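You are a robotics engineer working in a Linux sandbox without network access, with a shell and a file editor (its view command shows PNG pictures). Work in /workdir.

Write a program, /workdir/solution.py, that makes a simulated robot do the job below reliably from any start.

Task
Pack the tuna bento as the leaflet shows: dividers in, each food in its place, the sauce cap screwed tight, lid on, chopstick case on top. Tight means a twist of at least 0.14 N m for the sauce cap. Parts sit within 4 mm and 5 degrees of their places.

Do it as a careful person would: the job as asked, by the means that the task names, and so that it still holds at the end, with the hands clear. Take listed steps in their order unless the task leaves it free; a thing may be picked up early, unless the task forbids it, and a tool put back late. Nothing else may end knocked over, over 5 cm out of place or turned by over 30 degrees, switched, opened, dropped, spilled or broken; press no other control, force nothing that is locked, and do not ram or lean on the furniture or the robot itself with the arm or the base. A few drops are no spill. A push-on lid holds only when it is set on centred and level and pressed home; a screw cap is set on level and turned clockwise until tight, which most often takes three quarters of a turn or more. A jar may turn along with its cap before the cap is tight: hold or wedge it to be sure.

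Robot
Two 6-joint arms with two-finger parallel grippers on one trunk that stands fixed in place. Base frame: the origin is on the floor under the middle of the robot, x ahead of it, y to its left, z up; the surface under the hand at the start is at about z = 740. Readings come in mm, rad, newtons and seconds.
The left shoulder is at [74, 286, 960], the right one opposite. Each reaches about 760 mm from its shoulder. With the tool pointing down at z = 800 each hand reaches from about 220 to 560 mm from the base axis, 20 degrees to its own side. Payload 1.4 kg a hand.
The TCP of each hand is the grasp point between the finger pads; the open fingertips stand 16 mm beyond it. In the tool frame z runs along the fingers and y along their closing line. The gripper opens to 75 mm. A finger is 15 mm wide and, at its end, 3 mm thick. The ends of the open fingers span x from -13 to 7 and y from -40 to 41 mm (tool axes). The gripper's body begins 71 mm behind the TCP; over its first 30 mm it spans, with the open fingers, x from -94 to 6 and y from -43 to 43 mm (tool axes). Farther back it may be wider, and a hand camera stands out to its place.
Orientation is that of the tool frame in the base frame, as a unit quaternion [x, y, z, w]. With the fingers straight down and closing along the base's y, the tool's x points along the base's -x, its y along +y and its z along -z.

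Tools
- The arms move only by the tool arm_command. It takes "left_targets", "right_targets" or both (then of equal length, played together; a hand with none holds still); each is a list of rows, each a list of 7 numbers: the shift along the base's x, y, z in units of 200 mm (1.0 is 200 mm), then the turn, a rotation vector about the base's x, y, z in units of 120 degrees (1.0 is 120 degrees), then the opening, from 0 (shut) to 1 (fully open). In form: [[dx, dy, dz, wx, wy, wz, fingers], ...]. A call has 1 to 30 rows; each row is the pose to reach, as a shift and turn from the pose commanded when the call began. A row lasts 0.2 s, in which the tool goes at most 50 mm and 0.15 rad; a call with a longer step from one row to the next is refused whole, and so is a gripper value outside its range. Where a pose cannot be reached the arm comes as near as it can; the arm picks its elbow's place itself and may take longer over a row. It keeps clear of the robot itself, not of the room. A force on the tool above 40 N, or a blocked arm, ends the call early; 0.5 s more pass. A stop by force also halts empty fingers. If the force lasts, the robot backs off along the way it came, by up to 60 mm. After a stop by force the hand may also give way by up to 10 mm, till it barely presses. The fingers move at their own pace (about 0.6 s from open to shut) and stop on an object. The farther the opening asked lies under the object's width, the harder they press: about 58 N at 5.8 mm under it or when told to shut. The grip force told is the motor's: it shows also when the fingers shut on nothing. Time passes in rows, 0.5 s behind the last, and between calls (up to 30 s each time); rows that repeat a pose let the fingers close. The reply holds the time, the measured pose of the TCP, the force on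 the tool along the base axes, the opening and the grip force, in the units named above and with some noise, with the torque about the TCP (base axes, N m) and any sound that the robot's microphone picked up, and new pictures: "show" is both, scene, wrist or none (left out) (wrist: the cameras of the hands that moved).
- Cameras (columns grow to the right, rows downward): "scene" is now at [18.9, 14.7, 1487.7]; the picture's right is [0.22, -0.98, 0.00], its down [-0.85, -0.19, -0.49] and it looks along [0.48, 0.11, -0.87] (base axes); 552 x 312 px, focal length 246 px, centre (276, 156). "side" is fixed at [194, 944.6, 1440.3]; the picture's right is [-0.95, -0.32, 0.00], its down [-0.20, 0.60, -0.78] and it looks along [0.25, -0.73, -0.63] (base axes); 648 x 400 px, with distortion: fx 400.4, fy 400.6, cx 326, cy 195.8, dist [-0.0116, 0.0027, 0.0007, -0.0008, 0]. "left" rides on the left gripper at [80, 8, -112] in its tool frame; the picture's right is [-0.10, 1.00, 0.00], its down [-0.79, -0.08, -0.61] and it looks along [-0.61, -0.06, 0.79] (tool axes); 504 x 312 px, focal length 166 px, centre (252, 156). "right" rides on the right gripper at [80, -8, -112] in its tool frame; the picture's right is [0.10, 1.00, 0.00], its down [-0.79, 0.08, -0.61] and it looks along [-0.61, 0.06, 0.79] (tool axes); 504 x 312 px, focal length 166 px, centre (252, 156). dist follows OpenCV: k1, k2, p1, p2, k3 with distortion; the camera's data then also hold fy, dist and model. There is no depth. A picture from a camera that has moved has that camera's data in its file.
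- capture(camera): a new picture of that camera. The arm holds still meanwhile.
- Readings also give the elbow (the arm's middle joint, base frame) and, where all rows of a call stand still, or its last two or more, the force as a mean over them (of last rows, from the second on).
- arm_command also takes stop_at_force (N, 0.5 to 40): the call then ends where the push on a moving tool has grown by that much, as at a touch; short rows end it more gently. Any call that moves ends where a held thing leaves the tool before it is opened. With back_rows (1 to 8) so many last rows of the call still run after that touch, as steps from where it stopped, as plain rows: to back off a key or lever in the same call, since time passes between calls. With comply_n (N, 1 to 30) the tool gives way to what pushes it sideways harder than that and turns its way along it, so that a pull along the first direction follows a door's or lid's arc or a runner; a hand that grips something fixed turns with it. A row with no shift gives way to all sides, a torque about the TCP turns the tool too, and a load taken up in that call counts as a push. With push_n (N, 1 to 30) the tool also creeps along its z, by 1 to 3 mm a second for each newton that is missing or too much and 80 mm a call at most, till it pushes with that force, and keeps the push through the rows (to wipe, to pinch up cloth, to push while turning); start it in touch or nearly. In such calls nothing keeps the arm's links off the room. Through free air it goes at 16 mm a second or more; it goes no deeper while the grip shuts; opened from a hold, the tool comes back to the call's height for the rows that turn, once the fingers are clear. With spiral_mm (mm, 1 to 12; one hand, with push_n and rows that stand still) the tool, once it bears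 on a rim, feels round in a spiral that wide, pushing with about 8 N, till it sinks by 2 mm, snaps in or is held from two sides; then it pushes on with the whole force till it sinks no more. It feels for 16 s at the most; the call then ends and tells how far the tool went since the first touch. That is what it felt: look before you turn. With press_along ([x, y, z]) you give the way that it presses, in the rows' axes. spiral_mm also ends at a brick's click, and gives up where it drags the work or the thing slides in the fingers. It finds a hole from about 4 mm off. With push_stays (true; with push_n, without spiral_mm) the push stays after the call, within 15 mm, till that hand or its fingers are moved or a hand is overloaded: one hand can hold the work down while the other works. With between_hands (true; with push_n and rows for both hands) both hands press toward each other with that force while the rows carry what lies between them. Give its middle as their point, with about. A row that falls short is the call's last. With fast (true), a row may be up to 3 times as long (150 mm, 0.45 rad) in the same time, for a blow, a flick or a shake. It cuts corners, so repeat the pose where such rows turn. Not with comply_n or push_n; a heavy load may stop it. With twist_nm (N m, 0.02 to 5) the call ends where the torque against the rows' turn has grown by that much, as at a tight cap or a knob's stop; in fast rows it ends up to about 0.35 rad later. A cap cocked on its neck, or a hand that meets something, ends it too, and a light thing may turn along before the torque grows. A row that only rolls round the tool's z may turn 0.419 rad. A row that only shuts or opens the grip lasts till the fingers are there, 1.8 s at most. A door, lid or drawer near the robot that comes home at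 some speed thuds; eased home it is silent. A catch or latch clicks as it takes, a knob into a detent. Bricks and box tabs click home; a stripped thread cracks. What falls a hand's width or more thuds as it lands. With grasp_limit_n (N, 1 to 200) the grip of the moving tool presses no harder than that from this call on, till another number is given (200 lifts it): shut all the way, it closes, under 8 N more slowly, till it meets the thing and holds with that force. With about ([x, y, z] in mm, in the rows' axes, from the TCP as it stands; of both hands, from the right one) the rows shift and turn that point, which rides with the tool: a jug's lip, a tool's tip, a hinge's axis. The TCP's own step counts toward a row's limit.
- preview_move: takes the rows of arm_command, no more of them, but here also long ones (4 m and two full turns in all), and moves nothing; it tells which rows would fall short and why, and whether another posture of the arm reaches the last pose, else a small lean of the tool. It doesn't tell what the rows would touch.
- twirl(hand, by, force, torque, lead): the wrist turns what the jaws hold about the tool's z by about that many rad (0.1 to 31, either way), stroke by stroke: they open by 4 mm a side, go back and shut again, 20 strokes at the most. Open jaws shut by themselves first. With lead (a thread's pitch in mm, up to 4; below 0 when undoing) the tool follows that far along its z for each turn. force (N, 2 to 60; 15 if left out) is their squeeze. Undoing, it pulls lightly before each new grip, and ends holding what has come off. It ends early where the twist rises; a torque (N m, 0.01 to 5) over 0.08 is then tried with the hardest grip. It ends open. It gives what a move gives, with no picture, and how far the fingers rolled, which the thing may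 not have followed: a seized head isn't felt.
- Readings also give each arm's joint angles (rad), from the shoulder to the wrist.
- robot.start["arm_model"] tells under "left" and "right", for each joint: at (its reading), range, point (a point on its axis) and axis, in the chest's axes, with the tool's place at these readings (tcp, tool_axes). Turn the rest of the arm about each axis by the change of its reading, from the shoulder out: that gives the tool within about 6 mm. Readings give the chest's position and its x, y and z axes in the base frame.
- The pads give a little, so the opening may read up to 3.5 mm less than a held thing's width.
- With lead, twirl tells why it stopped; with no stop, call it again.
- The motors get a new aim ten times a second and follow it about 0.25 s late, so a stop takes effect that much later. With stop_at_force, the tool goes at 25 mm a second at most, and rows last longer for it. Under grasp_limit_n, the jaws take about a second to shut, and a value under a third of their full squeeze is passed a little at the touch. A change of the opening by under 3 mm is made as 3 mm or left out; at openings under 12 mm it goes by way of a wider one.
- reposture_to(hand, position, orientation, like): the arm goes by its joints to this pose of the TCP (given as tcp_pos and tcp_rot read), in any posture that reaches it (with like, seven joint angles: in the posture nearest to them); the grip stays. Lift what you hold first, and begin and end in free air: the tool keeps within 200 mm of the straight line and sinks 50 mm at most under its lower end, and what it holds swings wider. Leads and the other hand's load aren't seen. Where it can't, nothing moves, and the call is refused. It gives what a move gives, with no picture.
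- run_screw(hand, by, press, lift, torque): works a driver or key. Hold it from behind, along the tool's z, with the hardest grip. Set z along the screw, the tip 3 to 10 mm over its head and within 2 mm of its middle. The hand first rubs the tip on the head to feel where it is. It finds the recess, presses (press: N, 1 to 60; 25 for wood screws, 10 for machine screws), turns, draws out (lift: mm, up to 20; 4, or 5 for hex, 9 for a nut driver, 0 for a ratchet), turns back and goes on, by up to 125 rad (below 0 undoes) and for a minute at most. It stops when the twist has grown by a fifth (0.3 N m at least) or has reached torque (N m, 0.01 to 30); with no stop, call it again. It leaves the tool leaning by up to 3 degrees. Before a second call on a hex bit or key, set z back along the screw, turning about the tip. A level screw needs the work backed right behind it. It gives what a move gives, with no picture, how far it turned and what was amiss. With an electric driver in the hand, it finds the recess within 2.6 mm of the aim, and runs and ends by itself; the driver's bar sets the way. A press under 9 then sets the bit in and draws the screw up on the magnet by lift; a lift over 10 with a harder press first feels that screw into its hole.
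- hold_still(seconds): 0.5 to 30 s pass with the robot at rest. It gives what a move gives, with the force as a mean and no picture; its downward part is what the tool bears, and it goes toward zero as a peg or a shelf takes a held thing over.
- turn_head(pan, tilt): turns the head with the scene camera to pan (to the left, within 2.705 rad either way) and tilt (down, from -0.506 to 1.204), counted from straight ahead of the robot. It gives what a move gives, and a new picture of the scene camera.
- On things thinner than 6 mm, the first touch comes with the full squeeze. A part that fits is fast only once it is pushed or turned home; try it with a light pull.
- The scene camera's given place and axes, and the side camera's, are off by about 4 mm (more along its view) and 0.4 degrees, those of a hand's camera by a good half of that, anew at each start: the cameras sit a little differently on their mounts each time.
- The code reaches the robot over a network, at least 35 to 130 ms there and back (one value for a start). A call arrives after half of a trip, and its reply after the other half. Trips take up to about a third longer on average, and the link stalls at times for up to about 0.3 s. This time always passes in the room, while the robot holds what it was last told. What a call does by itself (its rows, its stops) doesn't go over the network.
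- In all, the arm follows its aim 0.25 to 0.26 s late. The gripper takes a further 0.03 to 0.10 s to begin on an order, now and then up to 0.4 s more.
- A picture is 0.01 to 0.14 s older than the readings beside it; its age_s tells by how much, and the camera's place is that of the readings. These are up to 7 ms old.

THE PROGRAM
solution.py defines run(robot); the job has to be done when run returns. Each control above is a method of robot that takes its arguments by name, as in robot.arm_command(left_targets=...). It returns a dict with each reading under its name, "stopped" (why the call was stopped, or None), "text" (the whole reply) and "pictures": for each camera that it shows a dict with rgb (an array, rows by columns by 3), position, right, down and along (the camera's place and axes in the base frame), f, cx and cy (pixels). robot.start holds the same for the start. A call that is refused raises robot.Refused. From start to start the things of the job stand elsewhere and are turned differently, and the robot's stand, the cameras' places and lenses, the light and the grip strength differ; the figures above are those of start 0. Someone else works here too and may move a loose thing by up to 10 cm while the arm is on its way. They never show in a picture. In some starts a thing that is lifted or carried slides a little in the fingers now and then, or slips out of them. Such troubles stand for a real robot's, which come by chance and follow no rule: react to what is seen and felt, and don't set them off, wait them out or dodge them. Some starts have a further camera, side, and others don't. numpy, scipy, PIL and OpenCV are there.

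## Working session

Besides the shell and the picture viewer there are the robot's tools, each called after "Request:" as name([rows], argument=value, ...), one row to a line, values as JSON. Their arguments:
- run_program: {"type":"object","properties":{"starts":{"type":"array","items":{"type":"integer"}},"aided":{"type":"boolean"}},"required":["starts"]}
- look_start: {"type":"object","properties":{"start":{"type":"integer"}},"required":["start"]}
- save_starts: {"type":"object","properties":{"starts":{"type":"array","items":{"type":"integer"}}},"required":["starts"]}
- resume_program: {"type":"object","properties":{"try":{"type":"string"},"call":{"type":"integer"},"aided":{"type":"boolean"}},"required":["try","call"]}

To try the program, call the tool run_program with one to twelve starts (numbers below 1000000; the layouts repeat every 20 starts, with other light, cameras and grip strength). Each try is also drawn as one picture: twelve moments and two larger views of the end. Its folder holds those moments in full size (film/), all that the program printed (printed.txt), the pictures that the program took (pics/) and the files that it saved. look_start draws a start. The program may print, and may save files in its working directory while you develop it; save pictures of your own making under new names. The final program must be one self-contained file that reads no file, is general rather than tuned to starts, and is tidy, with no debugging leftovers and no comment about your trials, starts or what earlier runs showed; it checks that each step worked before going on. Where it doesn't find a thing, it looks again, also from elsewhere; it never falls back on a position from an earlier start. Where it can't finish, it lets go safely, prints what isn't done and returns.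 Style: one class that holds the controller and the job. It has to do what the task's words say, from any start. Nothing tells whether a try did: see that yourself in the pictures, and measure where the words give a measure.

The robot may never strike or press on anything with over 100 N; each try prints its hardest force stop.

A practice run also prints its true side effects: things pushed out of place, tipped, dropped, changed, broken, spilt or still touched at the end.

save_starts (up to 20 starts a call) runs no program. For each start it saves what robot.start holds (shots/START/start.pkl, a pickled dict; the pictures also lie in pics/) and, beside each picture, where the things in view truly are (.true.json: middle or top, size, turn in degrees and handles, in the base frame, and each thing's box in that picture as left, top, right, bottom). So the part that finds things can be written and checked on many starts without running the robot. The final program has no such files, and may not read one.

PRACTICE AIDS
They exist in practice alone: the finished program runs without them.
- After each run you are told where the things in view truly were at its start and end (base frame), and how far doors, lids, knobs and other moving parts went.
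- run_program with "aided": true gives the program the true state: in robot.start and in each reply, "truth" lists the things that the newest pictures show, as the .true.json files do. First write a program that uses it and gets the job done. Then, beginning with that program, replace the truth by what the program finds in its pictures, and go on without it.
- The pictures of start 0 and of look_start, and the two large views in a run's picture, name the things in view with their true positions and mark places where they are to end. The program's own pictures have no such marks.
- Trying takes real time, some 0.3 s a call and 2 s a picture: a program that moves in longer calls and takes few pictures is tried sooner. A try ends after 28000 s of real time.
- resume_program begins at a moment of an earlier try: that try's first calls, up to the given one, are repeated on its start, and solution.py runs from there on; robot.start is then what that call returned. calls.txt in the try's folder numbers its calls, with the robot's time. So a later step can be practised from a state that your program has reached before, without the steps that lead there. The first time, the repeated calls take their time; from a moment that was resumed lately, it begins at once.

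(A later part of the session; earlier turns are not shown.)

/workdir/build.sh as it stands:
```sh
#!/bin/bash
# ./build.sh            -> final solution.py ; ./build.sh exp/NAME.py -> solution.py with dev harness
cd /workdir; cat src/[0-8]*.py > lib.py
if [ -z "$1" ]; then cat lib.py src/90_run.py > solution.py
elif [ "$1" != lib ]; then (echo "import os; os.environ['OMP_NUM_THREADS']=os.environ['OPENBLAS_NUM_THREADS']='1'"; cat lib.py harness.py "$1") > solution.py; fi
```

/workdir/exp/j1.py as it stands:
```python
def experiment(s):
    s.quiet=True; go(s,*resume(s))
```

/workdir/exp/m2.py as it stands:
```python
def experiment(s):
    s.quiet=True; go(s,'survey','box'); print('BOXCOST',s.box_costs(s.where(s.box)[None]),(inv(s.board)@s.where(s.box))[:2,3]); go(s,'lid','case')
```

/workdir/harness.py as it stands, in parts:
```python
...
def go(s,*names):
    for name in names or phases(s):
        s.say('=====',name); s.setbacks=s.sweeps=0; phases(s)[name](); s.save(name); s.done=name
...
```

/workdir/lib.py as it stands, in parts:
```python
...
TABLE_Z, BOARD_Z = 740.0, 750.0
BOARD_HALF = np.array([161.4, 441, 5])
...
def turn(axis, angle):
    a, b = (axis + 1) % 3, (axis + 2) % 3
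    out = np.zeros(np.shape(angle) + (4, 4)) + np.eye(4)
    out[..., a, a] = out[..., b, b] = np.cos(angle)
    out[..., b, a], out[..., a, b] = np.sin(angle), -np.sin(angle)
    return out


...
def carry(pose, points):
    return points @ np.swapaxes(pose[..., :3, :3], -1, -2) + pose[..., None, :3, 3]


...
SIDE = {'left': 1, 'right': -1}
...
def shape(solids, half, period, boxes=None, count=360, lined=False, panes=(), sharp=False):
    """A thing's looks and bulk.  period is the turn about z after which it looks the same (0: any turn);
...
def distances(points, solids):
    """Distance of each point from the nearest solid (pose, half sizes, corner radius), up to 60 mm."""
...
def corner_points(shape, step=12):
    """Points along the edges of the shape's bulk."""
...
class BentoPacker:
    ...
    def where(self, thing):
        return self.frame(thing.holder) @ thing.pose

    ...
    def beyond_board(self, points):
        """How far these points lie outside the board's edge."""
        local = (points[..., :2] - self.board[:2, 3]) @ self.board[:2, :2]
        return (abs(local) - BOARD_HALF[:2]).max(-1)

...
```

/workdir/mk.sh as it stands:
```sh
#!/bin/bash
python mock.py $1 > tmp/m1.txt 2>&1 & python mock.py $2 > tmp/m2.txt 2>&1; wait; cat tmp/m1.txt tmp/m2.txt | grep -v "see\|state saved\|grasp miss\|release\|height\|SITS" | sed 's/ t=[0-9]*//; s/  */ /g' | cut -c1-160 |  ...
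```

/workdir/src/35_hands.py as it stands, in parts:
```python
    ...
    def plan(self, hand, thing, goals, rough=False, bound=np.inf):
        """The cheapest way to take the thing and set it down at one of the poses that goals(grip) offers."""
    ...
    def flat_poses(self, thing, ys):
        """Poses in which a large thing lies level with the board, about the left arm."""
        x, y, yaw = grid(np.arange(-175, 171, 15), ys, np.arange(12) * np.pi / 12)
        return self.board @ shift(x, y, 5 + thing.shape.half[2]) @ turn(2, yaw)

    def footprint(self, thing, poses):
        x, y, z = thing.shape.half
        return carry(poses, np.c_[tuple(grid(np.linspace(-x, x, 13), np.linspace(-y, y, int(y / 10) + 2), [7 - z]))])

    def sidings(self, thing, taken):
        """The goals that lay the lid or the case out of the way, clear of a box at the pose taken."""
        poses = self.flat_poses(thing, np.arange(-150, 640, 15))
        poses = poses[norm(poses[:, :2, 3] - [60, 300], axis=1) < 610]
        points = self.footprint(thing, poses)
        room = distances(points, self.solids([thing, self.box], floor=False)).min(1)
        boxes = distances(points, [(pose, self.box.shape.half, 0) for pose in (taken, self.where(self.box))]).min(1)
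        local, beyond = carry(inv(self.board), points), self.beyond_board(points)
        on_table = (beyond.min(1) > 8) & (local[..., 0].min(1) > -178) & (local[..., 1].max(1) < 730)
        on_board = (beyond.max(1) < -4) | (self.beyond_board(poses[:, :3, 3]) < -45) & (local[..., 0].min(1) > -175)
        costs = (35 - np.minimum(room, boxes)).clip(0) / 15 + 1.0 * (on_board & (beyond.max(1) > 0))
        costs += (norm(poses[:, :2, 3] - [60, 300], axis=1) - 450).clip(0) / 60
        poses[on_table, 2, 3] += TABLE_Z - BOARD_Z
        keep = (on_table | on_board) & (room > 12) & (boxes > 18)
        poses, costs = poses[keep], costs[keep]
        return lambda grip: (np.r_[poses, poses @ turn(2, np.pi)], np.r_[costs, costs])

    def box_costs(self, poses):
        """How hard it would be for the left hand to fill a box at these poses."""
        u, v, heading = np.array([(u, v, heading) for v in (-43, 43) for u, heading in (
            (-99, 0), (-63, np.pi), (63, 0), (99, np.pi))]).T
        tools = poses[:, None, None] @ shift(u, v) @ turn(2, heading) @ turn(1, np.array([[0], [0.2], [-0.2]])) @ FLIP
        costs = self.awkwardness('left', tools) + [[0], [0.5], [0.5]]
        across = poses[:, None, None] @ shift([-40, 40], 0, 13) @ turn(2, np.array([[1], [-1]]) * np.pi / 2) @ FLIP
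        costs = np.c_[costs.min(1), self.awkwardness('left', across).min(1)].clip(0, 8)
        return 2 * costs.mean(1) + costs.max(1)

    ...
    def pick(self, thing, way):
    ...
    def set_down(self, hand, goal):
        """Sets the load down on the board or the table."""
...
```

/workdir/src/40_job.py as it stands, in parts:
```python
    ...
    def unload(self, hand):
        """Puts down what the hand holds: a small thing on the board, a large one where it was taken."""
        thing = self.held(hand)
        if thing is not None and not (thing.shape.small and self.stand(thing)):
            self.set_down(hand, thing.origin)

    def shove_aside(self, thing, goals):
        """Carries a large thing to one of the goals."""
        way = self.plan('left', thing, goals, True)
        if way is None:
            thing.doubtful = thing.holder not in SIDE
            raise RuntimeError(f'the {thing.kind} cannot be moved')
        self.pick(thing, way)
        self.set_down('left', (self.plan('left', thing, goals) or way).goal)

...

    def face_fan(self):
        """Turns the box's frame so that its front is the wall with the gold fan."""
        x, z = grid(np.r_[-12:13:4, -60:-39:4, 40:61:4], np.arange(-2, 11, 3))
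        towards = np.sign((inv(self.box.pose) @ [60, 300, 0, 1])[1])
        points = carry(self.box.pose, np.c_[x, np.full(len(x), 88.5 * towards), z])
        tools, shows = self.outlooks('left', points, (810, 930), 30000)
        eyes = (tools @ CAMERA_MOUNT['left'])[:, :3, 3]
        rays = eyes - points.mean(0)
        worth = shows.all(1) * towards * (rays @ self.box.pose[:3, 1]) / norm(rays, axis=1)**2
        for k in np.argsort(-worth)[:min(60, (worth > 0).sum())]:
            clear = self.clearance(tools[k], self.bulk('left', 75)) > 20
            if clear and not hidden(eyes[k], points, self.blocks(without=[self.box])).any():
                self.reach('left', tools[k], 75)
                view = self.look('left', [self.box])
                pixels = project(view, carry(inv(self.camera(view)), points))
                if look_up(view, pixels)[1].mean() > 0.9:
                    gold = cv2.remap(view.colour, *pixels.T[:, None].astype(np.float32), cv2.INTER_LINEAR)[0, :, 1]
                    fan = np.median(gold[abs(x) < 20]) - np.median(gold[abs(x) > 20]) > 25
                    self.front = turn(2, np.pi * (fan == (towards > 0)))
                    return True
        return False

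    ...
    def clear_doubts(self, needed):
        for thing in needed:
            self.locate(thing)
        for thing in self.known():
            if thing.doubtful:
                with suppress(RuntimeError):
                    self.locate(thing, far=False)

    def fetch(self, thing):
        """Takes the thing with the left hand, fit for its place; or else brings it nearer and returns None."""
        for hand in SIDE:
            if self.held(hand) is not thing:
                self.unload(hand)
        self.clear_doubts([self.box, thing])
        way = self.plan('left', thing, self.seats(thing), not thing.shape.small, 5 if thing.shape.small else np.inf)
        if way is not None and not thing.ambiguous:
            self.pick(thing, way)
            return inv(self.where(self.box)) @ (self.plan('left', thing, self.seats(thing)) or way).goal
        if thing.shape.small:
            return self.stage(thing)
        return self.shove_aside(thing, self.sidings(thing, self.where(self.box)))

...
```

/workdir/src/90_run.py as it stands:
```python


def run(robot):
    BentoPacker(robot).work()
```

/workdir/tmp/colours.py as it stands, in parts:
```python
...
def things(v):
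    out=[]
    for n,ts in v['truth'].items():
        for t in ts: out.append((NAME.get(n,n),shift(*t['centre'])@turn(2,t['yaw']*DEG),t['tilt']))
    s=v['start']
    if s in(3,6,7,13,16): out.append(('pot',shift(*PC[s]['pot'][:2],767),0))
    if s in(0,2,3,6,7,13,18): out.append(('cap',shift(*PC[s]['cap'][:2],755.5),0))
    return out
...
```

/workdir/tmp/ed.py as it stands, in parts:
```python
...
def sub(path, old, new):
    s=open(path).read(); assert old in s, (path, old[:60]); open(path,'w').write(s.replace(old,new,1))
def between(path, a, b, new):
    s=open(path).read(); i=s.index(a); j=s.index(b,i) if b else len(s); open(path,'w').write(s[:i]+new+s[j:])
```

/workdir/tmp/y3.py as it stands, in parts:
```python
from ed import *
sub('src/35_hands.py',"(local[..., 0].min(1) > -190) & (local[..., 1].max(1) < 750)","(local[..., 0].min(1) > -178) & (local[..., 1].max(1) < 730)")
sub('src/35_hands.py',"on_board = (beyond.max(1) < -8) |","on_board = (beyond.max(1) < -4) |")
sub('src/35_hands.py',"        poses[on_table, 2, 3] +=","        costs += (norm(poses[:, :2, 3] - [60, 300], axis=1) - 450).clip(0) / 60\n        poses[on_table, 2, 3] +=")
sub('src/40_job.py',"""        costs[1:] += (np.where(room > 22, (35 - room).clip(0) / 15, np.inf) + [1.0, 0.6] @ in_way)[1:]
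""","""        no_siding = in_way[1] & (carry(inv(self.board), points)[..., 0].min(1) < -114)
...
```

```bash
cd /workdir && cat > tmp/y4.py <<'E'
from ed import *
between('src/35_hands.py',"    def sidings(","    def box_costs(",'''    def sidings(self, thing, taken, gone=()):
        """Poses in which the lid or the case lies safely out of the way, and their costs.  taken holds further
        things with the poses that they are to have; those that are gone don't count where they are now."""
        poses = self.flat_poses(thing, np.arange(-150, 640, 15))
        far = norm(poses[:, :2, 3] - [60, 300], axis=1)
        corners = carry(poses, corner_points(thing.shape, 999))
        local, beyond = carry(inv(self.board), corners), self.beyond_board(corners).max(1)
        on_table = (local[..., 1].min(1) > BOARD_HALF[1] + 8) & (local[..., 1].max(1) < 730)
        on_board = (beyond < -4) | (self.beyond_board(poses[:, :3, 3]) < -45)
        costs = (far - 450).clip(0) / 60 + 0.7 * (on_board & (beyond > 0))
        poses[on_table, 2, 3] += TABLE_Z - BOARD_Z
        keep = (on_table & (local[..., 0].min(1) > -178) | on_board) & (far < 620)
        solids = self.solids([thing, *gone], floor=False) + [(pose, other.shape.half, 0) for other, pose in taken]
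        room = distances(self.footprint(thing, poses[keep]), solids).min(1)
        return poses[keep][room > 12], (costs[keep] + (30 - room).clip(0) / 12)[room > 12]

    def clearing(self, berth, things):
        """What it costs to get these things out of the way of a box at this pose, and where they would go."""
        cost, taken = 0, [(self.box, berth)]
        for k, thing in enumerate(things):
            poses, costs = self.sidings(thing, taken, things[:k])
            if not len(poses):
                return np.inf, taken
            cost, taken = cost + costs.min(), taken + [(thing, poses[costs.argmin()])]
        return cost, taken

''')
between('src/40_job.py',"    def shove_aside(","    def face_fan(",'''    def shove(self, thing, poses, costs):
        """Carries a large thing to one of these poses."""
        def goals(_):
            return np.r_[poses, poses @ turn(2, np.pi)], np.r_[costs, costs]

        way = self.plan('left', thing, goals, True)
        if way is None:
            thing.doubtful = thing.holder not in SIDE
            raise RuntimeError(f'the {thing.kind} cannot be moved')
        self.pick(thing, way)
        self.set_down('left', (self.plan('left', thing, goals) or way).goal)

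    def place_box(self):
        """One step towards having the box where the left hand reaches all of it; True once it is there."""
        self.unload('left')
        self.clear_doubts([self.box, self.lid, self.case])
        poses = self.flat_poses(self.box, np.arange(-150, 360, 15))
        poses = np.r_[[self.where(self.box)], poses[norm(poses[:, :2, 3] - [60, 300], axis=1) < 490]]
        points, movable = self.footprint(self.box, poses), [self.lid, self.case]
        room = distances(points, self.solids([self.box] + movable, floor=False)).min(1)
        in_way = np.array([distances(points, [(self.where(thing), thing.shape.half, 0)]).min(1) < 10 for thing in movable])
        costs = self.box_costs(poses) + (self.beyond_board(points).max(1) + 5).clip(0) / 12
        costs[0], in_way[:, 0] = costs[0] - 1.2, False
        costs[1:] += (np.where(room > 22, (35 - room).clip(0) / 15, np.inf) + [1.0, 0.6] @ in_way)[1:]
        options = []
        for k in np.argsort(costs)[:25]:
            if all(costs[k] < option[0] for option in options):
                extra, taken = self.clearing(poses[k], [thing for thing, hit in zip(movable, in_way[:, k]) if hit])
                options.append((costs[k] + 0.4 * extra, k, taken))
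        _, best, taken = min(options, key=lambda option: option[0])
        if len(taken) > 1:
            thing, _ = taken.pop(1)
            self.shove(thing, *self.sidings(thing, taken))
        elif best:
            good = (costs < costs[best] + 0.5) & ~in_way.any(0) & (np.arange(len(poses)) > 0)
            self.shove(self.box, poses[good], 3 * (costs[good] - costs[best]))
        return not best

''')
sub('src/40_job.py',"return self.shove_aside(thing, self.sidings(thing, self.where(self.box)))","return self.shove(thing, *self.sidings(thing, []))")
E
cd tmp && python y4.py && cd .. && ./build.sh exp/m2.py && time ./mk.sh "3 5 6 8 9" "10 12 15 17 11" "case\|lid\|box"
```

```text
== start 3
 lid [524 598 761] tilt 45   cost 0.9/3 -> [407 803 751 ] yaw -90 
 case [490 418 759] tilt 0   cost 0.0/1 -> [347 413 759 ] yaw 90 
 box [562 217 777] tilt 0   cost 0.0/0 -> [467 503 777] yaw -75 
BOXCOST [1] [-25 284]
 lid [407 802 751 ] tilt 35 askew 1  cost 1.7/4 -> [467 502 810 ] yaw -75 
 case [347 412 759 ] tilt 0   cost 0.5/0 -> [467 502 818 ] yaw 105 
== start 5
 lid [483 439 761] tilt 8   cost 0.2/1 -> [415 655 751 ] yaw 90 
 case [440 261 762] tilt 1   cost 0.0/0 -> [355 310 759 ] yaw 90 
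 box [636 55 775] tilt 35   cost 0.7/1 -> [475 355 777] yaw 90 
BOXCOST [0] [-25 285]
 lid [415 655 751 ] tilt 8   cost 0.2/0 -> [475 355 810 ] yaw 90 
 case [355 310 759 ] tilt 0   cost 1.0/1 -> [475 355 818 ] yaw -90 
== start 6
 lid [603 518 761] tilt 28   cost 0.6/2 -> [420 725 751 ] yaw 89 
 case [513 320 757] tilt 1   cost 0.6/1 -> [354 351 759 ] yaw 89 
 box [565 139 777] tilt 0   cost 0.0/0 -> [475 424 777] yaw -76 
BOXCOST [0] [-25 285 ]
 lid [420 725 751 ] tilt 21 askew 1  cost 0.9/1 -> [475 424 810 ] yaw 104 
 case [354 351 759 ] tilt 0   cost 0.5/0 -> [475 424 818 ] yaw 104 
== start 8
 lid [503 538 761] tilt 25   cost 0.5/2 -> [415 705 751 ] yaw -90 
 case [412 324 759] tilt 1   cost 0.0/0 -> [355 330 759 ] yaw 90 
 box [614 114 775] tilt 22   cost 0.5/0 -> [475 405 777] yaw -75 
BOXCOST [0] [-25 285 ]
 lid [415 705 751 ] tilt 18 askew 1  cost 0.5/0 -> [475 405 810 ] yaw -75 
 case [355 330 759 ] tilt 0   cost 0.5/0 -> [475 405 818 ] yaw -75 
== start 9
 lid [535 408 761] tilt 2   cost 0.1/0 -> [415 605 751 ] yaw 90 
 case [485 198 756 ] tilt 0 askew 1  cost 1.2/1 -> [355 260 759 ] yaw 90 
 box [594 48 777] tilt 16   cost 0.4/0 -> [505 305 777] yaw 90 
BOXCOST [0] [ 4 285 ]
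 lid [415 605 751 ] tilt 0   cost 0.0/0 -> [505 305 810 ] yaw -90 
 case [355 260 759 ] tilt 0   cost 0.5/0 -> [505 305 818 ] yaw -90 
== start 10
 lid [534 442 761] tilt 25   cost 0.5/2 -> [480 638 751 ] yaw 89 
 case [588 252 759 ] tilt 15   cost 0.8/2 -> [503 202 759 ] yaw 179 
 box [625 52 777] tilt 16   cost 1.1/1 -> [505 352 777] yaw -91 
BOXCOST [0] [-55 300 ]
 lid [480 638 751 ] tilt 17 askew 1  cost 0.7/0 -> [505 352 810 ] yaw 89 
 case [503 202 759 ] tilt 25   cost 3.9/5 -> [505 352 818 ] yaw -91 
== start 12
 lid [555 468 761] tilt 25   cost 0.5/2 -> [415 705 751 ] yaw 90 
 case [537 318 759 ] tilt 2   cost 0.2/0 -> [355 330 759 ] yaw 90 
 box [570 120 777] tilt 0   cost 0.0/0 -> [475 405 777] yaw -75 
BOXCOST [0] [-25 285 ]
 lid [415 705 751 ] tilt 17 askew 1  cost 0.6/0 -> [475 405 810 ] yaw -75 
 case [355 330 759 ] tilt 0   cost 0.5/0 -> [475 405 818 ] yaw -75 
== start 15
 lid [532 579 761] tilt 35   cost 0.7/2 -> [415 755 751 ] yaw 90 
 case [520 372 759 ] tilt 0   cost 0.0/1 -> [355 365 759 ] yaw 90 
 box [570 170 777] tilt 0   cost 0.0/0 -> [475 455 777] yaw -75 
BOXCOST [0] [-25 285 ]
 lid [415 755 751 ] tilt 26 askew 1  cost 1.0/2 -> [475 455 810 ] yaw 105 
 case [355 365 759 ] tilt 0   cost 0.5/0 -> [475 455 818 ] yaw 105 
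== start 17
 lid [506 452 761] tilt 16   cost 0.3/1 -> [411 666 751 ] yaw -90 
 case [441 316 759] tilt 0   cost 0.0/0 -> [351 321 759 ] yaw 90 
 box [566 81 777] tilt 0   cost 0.0/0 -> [486 366 777] yaw -90 
BOXCOST [1] [-10 285 ]
 lid [411 666 751 ] tilt 9   cost 0.3/0 -> [486 366 810 ] yaw -90 
 case [351 321 759 ] tilt 0   cost 0.5/0 -> [486 366 818 ] yaw -90 
== start 11
 lid [480 498 761] tilt 16   cost 0.3/1 -> [365 705 751 ] yaw -90 
 case [466 324 759 ] tilt 0   cost 0.0/0 -> [305 360 759 ] yaw 90 
 box [568 113 775] tilt 0   cost 0.0/0 -> [485 405 777] yaw 105 
BOXCOST [0] [ 34 285 ]
 lid [365 705 751 ] tilt 9   cost 0.2/0 -> [485 405 810 ] yaw 105 
 case [305 360 759 ] tilt 0   cost 0.5/0 -> [485 405 818 ] yaw 105 
real	2m54.193s
user	5m30.970s
sys	0m4.085s
```

```bash
cd /workdir && ./build.sh exp/j1.py && python -c "import ast;ast.parse(open('solution.py').read())" && df -h /workdir | tail -1 && free -m | head -2
```

```text
/dev/vda        252G  4.5G   77G   6% /
               total        used        free      shared  buff/cache   available
Mem:            3984         397        3438          13         385        3587
```

Request:
run_program(starts=[0,1,2,3,4,5,6,7], aided=true)

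```text
start 0: the program ran to its end; ended at 2125 s after 1337 calls; force stops 0; side effects: bento case is still touched; picture: runs/031_start0/film.png
truly, at the start (base frame, mm): bento box middle [547.0, 22.0, 775.0], turned -180.0 degrees; long divider middle [393.0, 70.0, 767.0], turned -90.0 degrees; bento lid middle [427.0, 489.0, 761.0], turned -2.0 degrees; short divider middle [355.0, 70.0, 767.0], turned -90.0 degrees; short divider middle [317.0, 70.0, 767.0], turned -90.0 degrees; rice ball middle [645.0, -111.0, 754.0], turned 19.0 degrees; omelette slice middle [560.0, -255.0, 761.0], turned -90.0 degrees; cucumber roll middle [280.0, -327.0, 758.0], turned -169.0 degrees; rice ball middle [650.0, -187.0, 755.0], turned 32.0 degrees; omelette slice middle [502.0, -339.0, 761.0], turned 98.0 degrees; cucumber roll middle [364.0, -145.0, 762.0], turned 75.0 degrees; seared tuna slice middle [410.0, -252.0, 758.0], turned -47.0 degrees; seared tuna slice middle [480.0, -215.0, 758.0], turned -90.0 degrees; seared tuna slice middle [560.0, -315.0, 758.0], turned -20.0 degrees; bean cup middle [575.0, -388.0, 757.0], turned -12.0 degrees; ginger cup middle [327.0, -72.0, 763.0], turned -1.0 degrees
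truly, at the end (base frame, mm): bento box middle [506.0, 292.0, 777.0], turned -91.0 degrees; long divider middle [507.0, 292.0, 777.0], turned 89.0 degrees; bento lid middle [507.0, 291.0, 810.0], turned 89.0 degrees; short divider middle [506.0, 251.0, 777.0], turned -1.0 degrees; short divider middle [507.0, 332.0, 777.0], turned -1.0 degrees; omelette slice middle [548.0, 228.0, 773.0], turned 44.0 degrees; cucumber roll middle [465.0, 355.0, 772.0], turned -170.0 degrees; rice ball middle [550.0, 352.0, 774.0], turned -91.0 degrees; omelette slice middle [546.0, 195.0, 771.0], turned -91.0 degrees; cucumber roll middle [466.0, 390.0, 772.0], turned 164.0 degrees; seared tuna slice middle [550.0, 313.0, 768.0], turned -91.0 degrees; seared tuna slice middle [549.0, 266.0, 768.0], turned -90.0 degrees; seared tuna slice middle [548.0, 291.0, 768.0], turned 89.0 degrees; bean cup middle [463.0, 310.0, 773.0], turned 61.0 degrees; ginger cup middle [463.0, 275.0, 773.0], turned 27.0 degrees; sauce pot middle [462.0, 213.0, 775.0], turned 120.0 degrees
[1337] t=2125 done lid KeyError: 'too many setbacks' real 1729 cpu 116

start 1: the program ran to its end; ended at 1369 s after 877 calls; force stops 0; side effects: none; picture: runs/031_start1/film.png
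truly, at the start (base frame, mm): bento box middle [482.0, 255.0, 777.0], turned 80.0 degrees; long divider middle [343.0, 170.0, 767.0], turned -90.0 degrees; bento lid middle [364.0, 567.0, 761.0], turned -178.0 degrees; short divider middle [305.0, 170.0, 767.0], turned -90.0 degrees; short divider middle [267.0, 170.0, 767.0], turned -90.0 degrees; rice ball middle [608.0, -26.0, 754.0], turned 62.0 degrees; omelette slice middle [510.0, -155.0, 761.0], turned -90.0 degrees; cucumber roll middle [329.0, -116.0, 762.0], turned -41.0 degrees; rice ball middle [589.0, -168.0, 754.0], turned 172.0 degrees; omelette slice middle [396.0, -182.0, 761.0], turned -70.0 degrees; cucumber roll middle [460.0, -284.0, 757.0], turned 36.0 degrees; seared tuna slice middle [306.0, -287.0, 753.0], turned 54.0 degrees; seared tuna slice middle [430.0, -115.0, 758.0], turned -90.0 degrees; seared tuna slice middle [456.0, -175.0, 758.0], turned -3.0 degrees; bean cup middle [322.0, -199.0, 763.0], turned -81.0 degrees; ginger cup middle [280.0, -23.0, 763.0], turned -59.0 degrees
truly, at the end (base frame, mm): bento box middle [460.0, 305.0, 777.0], turned 91.0 degrees; long divider middle [460.0, 304.0, 777.0], turned -89.0 degrees; bento lid middle [364.0, 567.0, 761.0], turned -178.0 degrees; short divider middle [458.0, 345.0, 777.0], turned 1.0 degrees; short divider middle [461.0, 264.0, 777.0], turned 0.0 degrees; rice ball middle [419.0, 207.0, 774.0], turned 91.0 degrees; omelette slice middle [417.0, 402.0, 771.0], turned 91.0 degrees; cucumber roll middle [501.0, 208.0, 772.0], turned -177.0 degrees; rice ball middle [418.0, 240.0, 774.0], turned 91.0 degrees; omelette slice middle [417.0, 368.0, 771.0], turned -89.0 degrees; cucumber roll middle [503.0, 243.0, 772.0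], turned 167.0 degrees; seared tuna slice middle [418.0, 328.0, 768.0], turned 91.0 degrees; seared tuna slice middle [418.0, 280.0, 768.0], turned -90.0 degrees; seared tuna slice middle [418.0, 302.0, 768.0], turned 90.0 degrees; bean cup middle [503.0, 289.0, 773.0], turned -125.0 degrees; ginger cup middle [504.0, 323.0, 773.0], turned -87.0 degrees
[877] t=1369 done pot KeyError: 'too many setbacks' real 1151 cpu 89

start 2: the program ran to its end; ended at 1467 s after 928 calls; force stops 0; side effects: bento board is still touched; picture: runs/031_start2/film.png
truly, at the start (base frame, mm): bento box middle [511.0, 63.0, 775.0], turned 166.0 degrees; long divider middle [343.0, 20.0, 767.0], turned -90.0 degrees; bento lid middle [440.0, 440.0, 761.0], turned 128.0 degrees; short divider middle [305.0, 20.0, 767.0], turned -90.0 degrees; short divider middle [267.0, 20.0, 767.0], turned -90.0 degrees; rice ball middle [586.0, -246.0, 754.0], turned -179.0 degrees; omelette slice middle [506.0, -267.0, 761.0], turned -69.0 degrees; cucumber roll middle [288.0, -438.0, 756.0], turned 46.0 degrees; rice ball middle [502.0, -103.0, 764.0], turned -106.0 degrees; omelette slice middle [540.0, -323.0, 761.0], turned -22.0 degrees; cucumber roll middle [419.0, -438.0, 756.0], turned -163.0 degrees; seared tuna slice middle [252.0, -195.0, 758.0], turned 42.0 degrees; seared tuna slice middle [388.0, -266.0, 758.0], turned 99.0 degrees; seared tuna slice middle [415.0, -386.0, 758.0], turned 88.0 degrees; bean cup middle [275.0, -375.0, 763.0], turned -39.0 degrees; ginger cup middle [352.0, -336.0, 763.0], turned -116.0 degrees
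truly, at the end (base frame, mm): bento box middle [427.0, 304.0, 777.0], turned -89.0 degrees; long divider middle [428.0, 305.0, 777.0], turned 91.0 degrees; bento lid middle [388.0, 597.0, 751.0], turned 165.0 degrees; short divider middle [428.0, 264.0, 777.0], turned 1.0 degrees; short divider middle [427.0, 344.0, 777.0], turned 1.0 degrees; rice ball middle [586.0, -246.0, 754.0], turned 180.0 degrees; omelette slice middle [470.0, 242.0, 771.0], turned -89.0 degrees; cucumber roll middle [288.0, -438.0, 755.0], turned 45.0 degrees; rice ball middle [468.0, 400.0, 774.0], turned 91.0 degrees; omelette slice middle [472.0, 207.0, 771.0], turned 91.0 degrees; cucumber roll middle [419.0, -438.0, 755.0], turned -164.0 degrees; seared tuna slice middle [470.0, 327.0, 768.0], turned -89.0 degrees; seared tuna slice middle [469.0, 280.0, 768.0], turned -89.0 degrees; seared tuna slice middle [470.0, 305.0, 768.0], turned 91.0 degrees; bean cup middle [275.0, -375.0, 763.0], turned -39.0 degrees; ginger cup middle [352.0, -336.0, 763.0], turned -116.0 degrees
[928] t=1467 done omelette KeyError: 'too many setbacks' real 1314 cpu 90

start 3: the program ran to its end; ended at 2357 s after 1576 calls; force stops 0; side effects: bento lid is still touched; picture: runs/031_start3/film.png
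truly, at the start (base frame, mm): bento box middle [562.0, 217.0, 777.0], turned -90.0 degrees; long divider middle [435.0, 218.0, 767.0], turned -90.0 degrees; bento lid middle [524.0, 598.0, 761.0], turned 168.0 degrees; short divider middle [397.0, 218.0, 767.0], turned -90.0 degrees; short divider middle [359.0, 218.0, 767.0], turned -90.0 degrees; rice ball middle [689.0, -12.0, 755.0], turned -10.0 degrees; omelette slice middle [615.0, -102.0, 761.0], turned -64.0 degrees; cucumber roll middle [338.0, -105.0, 762.0], turned -167.0 degrees; rice ball middle [636.0, -213.0, 764.0], turned 129.0 degrees; omelette slice middle [560.0, -200.0, 761.0], turned 59.0 degrees; cucumber roll middle [447.0, -34.0, 762.0], turned 105.0 degrees; seared tuna slice middle [399.0, -112.0, 758.0], turned -176.0 degrees; seared tuna slice middle [519.0, -68.0, 758.0], turned -90.0 degrees; seared tuna slice middle [504.0, -127.0, 758.0], turned 145.0 degrees; bean cup middle [360.0, 77.0, 763.0], turned -26.0 degrees; ginger cup middle [390.0, -193.0, 763.0], turned 129.0 degrees
truly, at the end (base frame, mm): bento box middle [479.0, 498.0, 777.0], turned -61.0 degrees; long divider middle [479.0, 499.0, 777.0], turned -61.0 degrees; bento lid middle [514.0, 434.0, 865.0], turned 120.0 degrees; short divider middle [460.0, 534.0, 777.0], turned 29.0 degrees; short divider middle [498.0, 464.0, 777.0], turned 29.0 degrees; rice ball middle [470.0, 606.0, 774.0], turned 121.0 degrees; omelette slice middle [547.0, 463.0, 771.0], turned 120.0 degrees; cucumber roll middle [396.0, 562.0, 772.0], turned -105.0 degrees; rice ball middle [487.0, 574.0, 774.0], turned -60.0 degrees; omelette slice middle [566.0, 434.0, 771.0], turned -61.0 degrees; cucumber roll middle [413.0, 531.0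, 772.0], turned 106.0 degrees; seared tuna slice middle [507.0, 540.0, 768.0], turned -61.0 degrees; seared tuna slice middle [528.0, 497.0, 768.0], turned 120.0 degrees; seared tuna slice middle [516.0, 519.0, 768.0], turned 120.0 degrees; bean cup middle [433.0, 493.0, 773.0], turned -71.0 degrees; ginger cup middle [451.0, 460.0, 773.0], turned 132.0 degrees
[1576] t=2357 done check KeyError: 'too many setbacks' real 1977 cpu 142

start 4: the program ran to its end; ended at 439 s after 198 calls; force stops 0; side effects: bento long is still touched; picture: runs/031_start4/film.png
truly, at the start (base frame, mm): bento box middle [470.0, 20.0, 777.0], turned -90.0 degrees; long divider middle [343.0, 20.0, 767.0], turned -90.0 degrees; bento lid middle [344.0, 408.0, 761.0], turned 9.0 degrees; short divider middle [305.0, 20.0, 767.0], turned -90.0 degrees; short divider middle [267.0, 20.0, 767.0], turned -90.0 degrees; rice ball middle [601.0, -179.0, 754.0], turned 128.0 degrees; omelette slice middle [410.0, -382.0, 761.0], turned -42.0 degrees; cucumber roll middle [224.0, -105.0, 757.0], turned -155.0 degrees; rice ball middle [589.0, -266.0, 760.0], turned 82.0 degrees; omelette slice middle [541.0, -374.0, 761.0], turned 114.0 degrees; cucumber roll middle [271.0, -264.0, 762.0], turned 25.0 degrees; seared tuna slice middle [292.0, -363.0, 758.0], turned 40.0 degrees; seared tuna slice middle [430.0, -265.0, 758.0], turned -90.0 degrees; seared tuna slice middle [514.0, -289.0, 758.0], turned 47.0 degrees; bean cup middle [258.0, -167.0, 763.0], turned 153.0 degrees; ginger cup middle [340.0, -152.0, 763.0], turned 27.0 degrees
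truly, at the end (base frame, mm): bento box middle [455.0, 272.0, 777.0], turned -90.0 degrees; long divider middle [455.0, 277.0, 800.0], turned -92.0 degrees; bento lid middle [394.0, 587.0, 751.0], turned 0.0 degrees; short divider middle [305.0, 20.0, 767.0], turned -90.0 degrees; short divider middle [267.0, 20.0, 767.0], turned -90.0 degrees; rice ball middle [601.0, -179.0, 754.0], turned 128.0 degrees; omelette slice middle [410.0, -382.0, 761.0], turned -42.0 degrees; cucumber roll middle [224.0, -104.0, 757.0], turned -156.0 degrees; rice ball middle [589.0, -266.0, 760.0], turned 82.0 degrees; omelette slice middle [541.0, -374.0, 761.0], turned 114.0 degrees; cucumber roll middle [271.0, -264.0, 762.0], turned 25.0 degrees; seared tuna slice middle [292.0, -363.0, 758.0], turned 40.0 degrees; seared tuna slice middle [430.0, -265.0, 758.0], turned -90.0 degrees; seared tuna slice middle [514.0, -289.0, 758.0], turned 47.0 degrees; bean cup middle [258.0, -167.0, 763.0], turned 153.0 degrees; ginger cup middle [340.0, -152.0, 763.0], turned 27.0 degrees
[198] t=439 done box KeyError: 'too many setbacks' real 446 cpu 47

start 5: the program ran to its end; ended at 1436 s after 871 calls; force stops 0; side effects: none; picture: runs/031_start5/film.png
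truly, at the start (base frame, mm): bento box middle [636.0, 55.0, 775.0], turned -81.0 degrees; long divider middle [443.0, 70.0, 767.0], turned -90.0 degrees; bento lid middle [483.0, 439.0, 761.0], turned 9.0 degrees; short divider middle [405.0, 70.0, 767.0], turned -90.0 degrees; short divider middle [367.0, 70.0, 767.0], turned -90.0 degrees; rice ball middle [610.0, -161.0, 764.0], turned 117.0 degrees; omelette slice middle [637.0, -243.0, 761.0], turned -17.0 degrees; cucumber roll middle [367.0, -297.0, 762.0], turned 114.0 degrees; rice ball middle [687.0, -306.0, 760.0], turned 68.0 degrees; omelette slice middle [610.0, -315.0, 761.0], turned -90.0 degrees; cucumber roll middle [645.0, -381.0, 758.0], turned 115.0 degrees; seared tuna slice middle [373.0, -55.0, 758.0], turned -73.0 degrees; seared tuna slice middle [530.0, -215.0, 758.0], turned -90.0 degrees; seared tuna slice middle [531.0, -306.0, 758.0], turned -148.0 degrees; bean cup middle [487.0, -108.0, 763.0], turned -155.0 degrees; ginger cup middle [437.0, -385.0, 758.0], turned 140.0 degrees
truly, at the end (base frame, mm): bento box middle [472.0, 351.0, 777.0], turned 91.0 degrees; long divider middle [473.0, 350.0, 777.0], turned 91.0 degrees; bento lid middle [408.0, 653.0, 751.0], turned 91.0 degrees; short divider middle [474.0, 310.0, 777.0], turned 2.0 degrees; short divider middle [471.0, 391.0, 777.0], turned 1.0 degrees; rice ball middle [432.0, 253.0, 774.0], turned -87.0 degrees; omelette slice middle [429.0, 412.0, 771.0], turned -89.0 degrees; cucumber roll middle [367.0, -297.0, 762.0], turned 114.0 degrees; rice ball middle [432.0, 289.0, 774.0], turned 91.0 degrees; omelette slice middle [427.0, 449.0, 771.0], turned 93.0 degrees; cucumber roll middle [645.0, -382.0, 757.0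], turned 113.0 degrees; seared tuna slice middle [441.0, 69.0, 758.0], turned 180.0 degrees; seared tuna slice middle [429.0, 374.0, 768.0], turned 92.0 degrees; seared tuna slice middle [431.0, 347.0, 768.0], turned -89.0 degrees; bean cup middle [487.0, -108.0, 763.0], turned -155.0 degrees; ginger cup middle [437.0, -386.0, 757.0], turned 137.0 degrees
[871] t=1436 done omelette RuntimeError: placing the rice ball did not succeed real 1283 cpu 114

start 6: the program ran to its end; ended at 60 s after 33 calls; force stops 0; side effects: none; picture: runs/031_start6/film.png
truly, at the start (base frame, mm): bento box middle [565.0, 139.0, 777.0], turned -91.0 degrees; long divider middle [438.0, 140.0, 767.0], turned -91.0 degrees; bento lid middle [603.0, 518.0, 761.0], turned 32.0 degrees; short divider middle [400.0, 140.0, 767.0], turned -91.0 degrees; short divider middle [362.0, 141.0, 767.0], turned -91.0 degrees; rice ball middle [677.0, -285.0, 760.0], turned -68.0 degrees; omelette slice middle [496.0, -279.0, 761.0], turned -54.0 degrees; cucumber roll middle [488.0, -116.0, 762.0], turned -118.0 degrees; rice ball middle [694.0, 53.0, 754.0], turned 68.0 degrees; omelette slice middle [603.0, -273.0, 761.0], turned 148.0 degrees; cucumber roll middle [309.0, -259.0, 755.0], turned 85.0 degrees; seared tuna slice middle [501.0, -53.0, 758.0], turned -125.0 degrees; seared tuna slice middle [614.0, -195.0, 758.0], turned 66.0 degrees; seared tuna slice middle [546.0, -171.0, 758.0], turned -4.0 degrees; bean cup middle [358.0, -192.0, 763.0], turned -67.0 degrees; ginger cup middle [400.0, -262.0, 763.0], turned -169.0 degrees
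truly, at the end (base frame, mm): bento box middle [565.0, 139.0, 777.0], turned -91.0 degrees; long divider middle [438.0, 140.0, 767.0], turned -91.0 degrees; bento lid middle [603.0, 518.0, 761.0], turned 32.0 degrees; short divider middle [400.0, 140.0, 767.0], turned -91.0 degrees; short divider middle [362.0, 141.0, 767.0], turned -91.0 degrees; rice ball middle [677.0, -285.0, 760.0], turned -68.0 degrees; omelette slice middle [496.0, -279.0, 761.0], turned -54.0 degrees; cucumber roll middle [488.0, -116.0, 762.0], turned -118.0 degrees; rice ball middle [694.0, 53.0, 754.0], turned 68.0 degrees; omelette slice middle [603.0, -273.0, 761.0], turned 148.0 degrees; cucumber roll middle [309.0, -259.0, 755.0], turned 85.0 degrees; seared tuna slice middle [501.0, -53.0, 758.0], turned -125.0 degrees; seared tuna slice middle [614.0, -195.0, 758.0], turned 66.0 degrees; seared tuna slice middle [546.0, -171.0, 758.0], turned -4.0 degrees; bean cup middle [358.0, -192.0, 763.0], turned -67.0 degrees; ginger cup middle [400.0, -262.0, 763.0], turned -169.0 degrees
[33] t=60 done  RuntimeError: the left hand does not see the box where it is expected real 37 cpu 3

start 7: the program ran to its end; ended at 1578 s after 1003 calls; force stops 0; side effects: bento roll1 is still touched; picture: runs/031_start7/film.png
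truly, at the start (base frame, mm): bento box middle [541.0, 205.0, 777.0], turned 71.0 degrees; long divider middle [386.0, 221.0, 767.0], turned -89.0 degrees; bento lid middle [442.0, 655.0, 761.0], turned -97.0 degrees; short divider middle [348.0, 221.0, 767.0], turned -89.0 degrees; short divider middle [310.0, 220.0, 767.0], turned -89.0 degrees; rice ball middle [538.0, -6.0, 764.0], turned 19.0 degrees; omelette slice middle [490.0, -179.0, 761.0], turned -167.0 degrees; cucumber roll middle [328.0, -101.0, 762.0], turned 112.0 degrees; rice ball middle [644.0, 12.0, 755.0], turned -162.0 degrees; omelette slice middle [440.0, -184.0, 761.0], turned 24.0 degrees; cucumber roll middle [294.0, -26.0, 762.0], turned 102.0 degrees; seared tuna slice middle [401.0, -62.0, 758.0], turned -88.0 degrees; seared tuna slice middle [469.0, -58.0, 758.0], turned -69.0 degrees; seared tuna slice middle [478.0, -122.0, 758.0], turned -89.0 degrees; bean cup middle [596.0, -231.0, 758.0], turned -122.0 degrees; ginger cup middle [373.0, -214.0, 763.0], turned 157.0 degrees
truly, at the end (base frame, mm): bento box middle [498.0, 283.0, 777.0], turned 91.0 degrees; long divider middle [498.0, 282.0, 777.0], turned -89.0 degrees; bento lid middle [442.0, 655.0, 761.0], turned -97.0 degrees; short divider middle [498.0, 322.0, 777.0], turned 1.0 degrees; short divider middle [499.0, 242.0, 777.0], turned 1.0 degrees; rice ball middle [458.0, 184.0, 774.0], turned -89.0 degrees; omelette slice middle [453.0, 378.0, 771.0], turned -89.0 degrees; cucumber roll middle [328.0, -101.0, 762.0], turned 112.0 degrees; rice ball middle [457.0, 218.0, 774.0], turned -89.0 degrees; omelette slice middle [455.0, 346.0, 771.0], turned 91.0 degrees; cucumber roll middle [543.0, 190.0, 833.0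], turned -125.0 degrees; seared tuna slice middle [458.0, 257.0, 768.0], turned -89.0 degrees; seared tuna slice middle [457.0, 305.0, 768.0], turned 91.0 degrees; seared tuna slice middle [457.0, 281.0, 768.0], turned -88.0 degrees; bean cup middle [542.0, 264.0, 773.0], turned -13.0 degrees; ginger cup middle [541.0, 301.0, 773.0], turned -158.0 degrees
[1003] t=1578 done cups KeyError: 'too many setbacks' real 1295 cpu 88
```

```bash
cd /workdir; cat > sb.sh <<'E'
#!/bin/bash
# sb.sh RUN [starts] : phases, setbacks, misplacements
for d in runs/$1_start*; do n=${d##*start}; if [ -n "$2" ] && [[ ! " $2 " =~ " $n " ]]; then continue; fi
echo "--- $n: $(grep '=====' $d/log.txt | sed 's/ t=[0-9]* ===== /:/; s/\[//; s/\]//' | tr '\n' ' ')"
grep -v '^  \|^Trace\|^$\|^During\|state saved\|=====' $d/log.txt | awk '/^\[/{n=$1} /^[a-z][a-z ]*: /&&!/^head/{print n,$0} / OFF |REFUSED|heard|stopped.:|out of reach|table views/{print}' | sed 's/ t=[0-9.]*//; s/  */ /g; s/placing the //' | cut -c1-150; done
E
chmod +x sb.sh; ./sb.sh 031
```

```text
--- 0: 0:survey 58:box 151:dividers 257:fan 259:tuna 393:omelette 674:rice 861:cups 969:rolls 1051:pot 1076:cap 1234:check 1244:lid 1278:case     s.say('=====',name); s.setbacks=s.sweeps=0; phases(s)name(); s.save(name); s.done=name 
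[36] table views
[412] omelette: the omelette is not where it was
[515] OFF omelette [ 2.8 0.7 -0.1] yaw -0.5 tilt 0.1 true [0. 1. 0.] yaw 0 tilt 0
[546] OFF omelette [ 2.3 2.5 -0.1] yaw 0.6 tilt 0.2 true [-1. 1. 0.] yaw 0 tilt 0
[586] OFF omelette [ 2.7 3.6 -0.2] yaw -0.5 tilt 0.2 true [-1. -0. 0.] yaw 0 tilt 0
[608] OFF omelette [-1.5 -1.3 0.1] yaw 1.5 tilt 4.5 true [-2. 0. 2.] yaw -84 tilt 90
[643] OFF omelette [ 3.5 1.6 -0.6] yaw 0.7 tilt 0.1 true [0. 1. 0.] yaw 0 tilt 0
[835] OFF rice ball [-2.2 -2.6 -0. ] yaw 0.4 tilt 0.4 true [-1. -3. 0.] yaw 1 tilt 0
[884] OFF ginger cup [-0.6 2.9 0. ] yaw -0.0 tilt 0.2 true [-2. 1. 0.] yaw -0 tilt 0
[1185] arm_command {'stopped': 'stopped in row 5 (left hand): the torque grew by the amount asked; the commanded pose is now the measured one'}
[1189] arm_command {'stopped': 'stopped in row 4 (left hand): the torque grew by the amount asked; the commanded pose is now the measured one'}
[1209] OFF closed pot [ 0.9 -3.5 -0. ] yaw 0.0 tilt 0.2 
[1306] case: the case does not go in between the rails
[1325] case: the case does not go in between the rails
[1337] case: the case does not go in between the rails
--- 1: 0:survey 60:box 111:dividers 212:fan 214:tuna 426:omelette 496:rice 623:cups 691:rolls 775:pot 823:cap     s.say('=====',name); s.setbacks=s.sweeps=0; phases(s)name(); s.save(name); s.done=name 
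[38] table views
[295] OFF tuna [ 3. -0.1 -0.1] yaw -0.6 tilt 0.2 true [ 0. -0. 0.] yaw -1 tilt 0
[402] OFF tuna [-3.7 0.7 -0.1] yaw -0.7 tilt 0.2 true [-2. 1. 0.] yaw -1 tilt 0
[496] rice ball: the fingers do not get round the rice ball
[853] cap: the cap slipped out of the fingers
[873] cap: no hand can take the cap
[877] cap: no hand can take the cap
--- 2: 0:survey 59:box 139:dividers 275:fan 277:tuna 455:omelette 664:rice     s.say('=====',name); s.setbacks=s.sweeps=0; phases(s)name(); s.save(name); s.done=name 
[37] table views
[136] arm_command {'left hand out of reach, approached as far as the arm can': "row 1 (row 1: the arm can't take that pose from this posture; short by
[156] long divider: the box is not where it was
[332] OFF tuna [ 2.3 -1.8 -0.1] yaw -0.0 tilt 0.1 true [ 2. -3. 0.] yaw 0 tilt 0
[503] OFF omelette [ 2.2 2.2 -0.1] yaw 0.2 tilt 0.2 true [-0. 1. 0.] yaw 0 tilt 0
[535] OFF tuna [ 3.4 -0.9 -0.5] yaw 0.3 tilt 0.8 true [ 4. -1. 0.] yaw 1 tilt 0
[573] OFF tuna [ 3.4 1.1 -0.7] yaw 0.8 tilt 0.3 true [ 1. -0. 0.] yaw 0 tilt 0
[726] OFF rice ball [ 1.4 -2.5 -0.1] yaw 0.3 tilt 0.1 true [ 3. -3. 0.] yaw 0 tilt 0
[744] rice ball: the rice ball does not get down to its place
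[781] arm_command {'stopped': 'stopped in row 4 (left hand): the held thing left the tool; the commanded pose is now the measured one'}
[787] OFF rice ball [-2.8 2. -0.1] yaw 0.0 tilt 0.1 true [-0. 3. 0.] yaw 0 tilt 0
[846] arm_command {'stopped': 'stopped in row 11 (left hand): the held thing left the tool; the commanded pose is now the measured one'}
[846] rice ball: the rice ball slipped out of the fingers
[852] OFF rice ball [ 8.8 -1.4 -0.1] yaw -0.7 tilt 0.1 true [10. -0. 0.] yaw -1 tilt 0
[889] rice ball: the fingers do not get round the rice ball
--- 3: 0:survey 59:box 173:dividers 298:fan 300:tuna 667:omelette 793:rice 1022:cups 1157:rolls 1233:pot 1261:cap 1430:check 1466:lid     s.say('=====',name); s.setbacks=s.sweeps=0; phases(s)name(); s.save(name); s.done=name 
[35] table views
[78] box: the fingers do not get round the lid
[345] OFF tuna [ 2.7 1.5 -0. ] yaw 0.1 tilt 0.1 true [4. 0. 0.] yaw 1 tilt 0
[442] OFF tuna [ 2.9 0.5 -0.1] yaw 0.7 tilt 0.1 true [1. 1. 0.] yaw 1 tilt 0
[481] OFF tuna [-2.7 1.3 -0.1] yaw 0.3 tilt 0.0 true [-0. 1. 0.] yaw 1 tilt 0
[522] OFF tuna [ 3.2 -0.2 -0.1] yaw 1.0 tilt 0.1 true [0. 2. 0.] yaw 1 tilt 0
[564] OFF tuna [-2.8 2.8 -0.1] yaw 0.4 tilt 0.0 true [-2. 0. 0.] yaw 1 tilt 0
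[986] OFF tuna [-0.6 -0.3 -1.6] yaw -0.0 tilt 4.8 true [ 2. -1. 0.] yaw 1 tilt 0
[1061] OFF ginger cup [-2.8 -1. 0.1] yaw 0.0 tilt 0.2 true [-2. 2. 0.] yaw 0 tilt 0
[1261] cap: the fingers do not get round the cap
[1408] arm_command {'stopped': 'stopped in row 25 (left hand): the torque grew by the amount asked; the commanded pose is now the measured one'}
[1409] REFUSED reposture_to it found no way there; nothing moved
[1411] REFUSED reposture_to it found no way there; nothing moved
[1412] arm_command {'stopped': 'stopped in row 4 (left hand): the torque grew by the amount asked; the commanded pose is now the measured one'}
[1413] REFUSED reposture_to it found no way there; nothing moved
[1442] OFF closed pot [4.1 1. 0.1] yaw 0.0 tilt 1.3 
[1496] lid: the box is not where it was
[1538] lid: the box is not where it was
[1576] lid: the box is not where it was
--- 4: 0:survey 57:box 127:dividers     s.say('=====',name); s.setbacks=s.sweeps=0; phases(s)name(); s.save(name); s.done=name 
[35] table views
[165] long divider: the long divider does not go in
[181] long divider: the long divider does not go in
[198] long divider: the long divider does not go in
--- 5: 0:survey 57:box 131:dividers 252:fan 254:tuna 403:omelette 578:rice     s.say('=====',name); s.setbacks=s.sweeps=0; phases(s)name(); s.save(name); s.done=name 
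[35] table views
[466] OFF tuna [-0.5 3.4 -0.3] yaw -0.5 tilt 1.5 true [0. 2. 0.] yaw 0 tilt 0
[543] OFF omelette [ 0.7 3.5 -0.6] yaw -0.9 tilt 1.0 true [-0. 2. 0.] yaw 0 tilt 0
[682] OFF tuna [ 3.1 3. -0.4] yaw 0.2 tilt 0.5 true [1. 2. 0.] yaw 1 tilt 0
[716] OFF tuna [-4.4 1.4 -0.1] yaw -0.6 tilt 1.4 true [-2. -1. 0.] yaw 0 tilt 0
[716] rice ball: the fingers do not get round the tuna
[759] OFF tuna [-1.9 0.6 0.6] yaw 54.6 tilt 179.5 true [-2. -1. 0.] yaw 0 tilt 0
--- 6: 0:survey     s.say('=====',name); s.setbacks=s.sweeps=0; phases(s)name(); s.save(name); s.done=name 
--- 7: 0:survey 58:box 110:dividers 220:fan 222:tuna 370:omelette 548:rice 792:cups 970:rolls     s.say('=====',name); s.setbacks=s.sweeps=0; phases(s)name(); s.save(name); s.done=name 
[35] table views
[245] OFF tuna [ 2.1 -1.9 -0.1] yaw 0.4 tilt 0.2 true [ 1. -2. 0.] yaw 1 tilt 0
[416] OFF omelette [ 1.4 -2.9 -0.1] yaw -0.9 tilt 0.3 true [ 2. -3. 0.] yaw -1 tilt 0
[453] OFF omelette [ 2.4 -2. -0.1] yaw -0.3 tilt 0.3 true [ 2. -2. 0.] yaw 0 tilt 0
[518] arm_command {'stopped': 'stopped in row 7 (left hand): the held thing left the tool; the commanded pose is now the measured one'}
[518] omelette: the omelette slipped out of the fingers
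[603] OFF rice ball [ 2.9 -1.7 -0.1] yaw 0.4 tilt 0.4 true [ 4. -2. 0.] yaw 0 tilt 0
[662] arm_command {'stopped': 'stopped in row 5 (right hand): the held thing left the tool; the commanded pose is now the measured one'}
[662] rice ball: the rice ball slipped out of the fingers
[906] OFF bean cup [3. 0.8 0. ] yaw 0.0 tilt 0.2 true [ 2. -1. 0.] yaw 0 tilt 0
[934] OFF bean cup [ 2.5 -1.2 0. ] yaw 0.0 tilt 0.1 true [ 1. -1. 0.] yaw 0 tilt 0
[986] roll: the box is not where it was
[994] roll: the box is not where it was
[1003] roll: the box is not where it was
```

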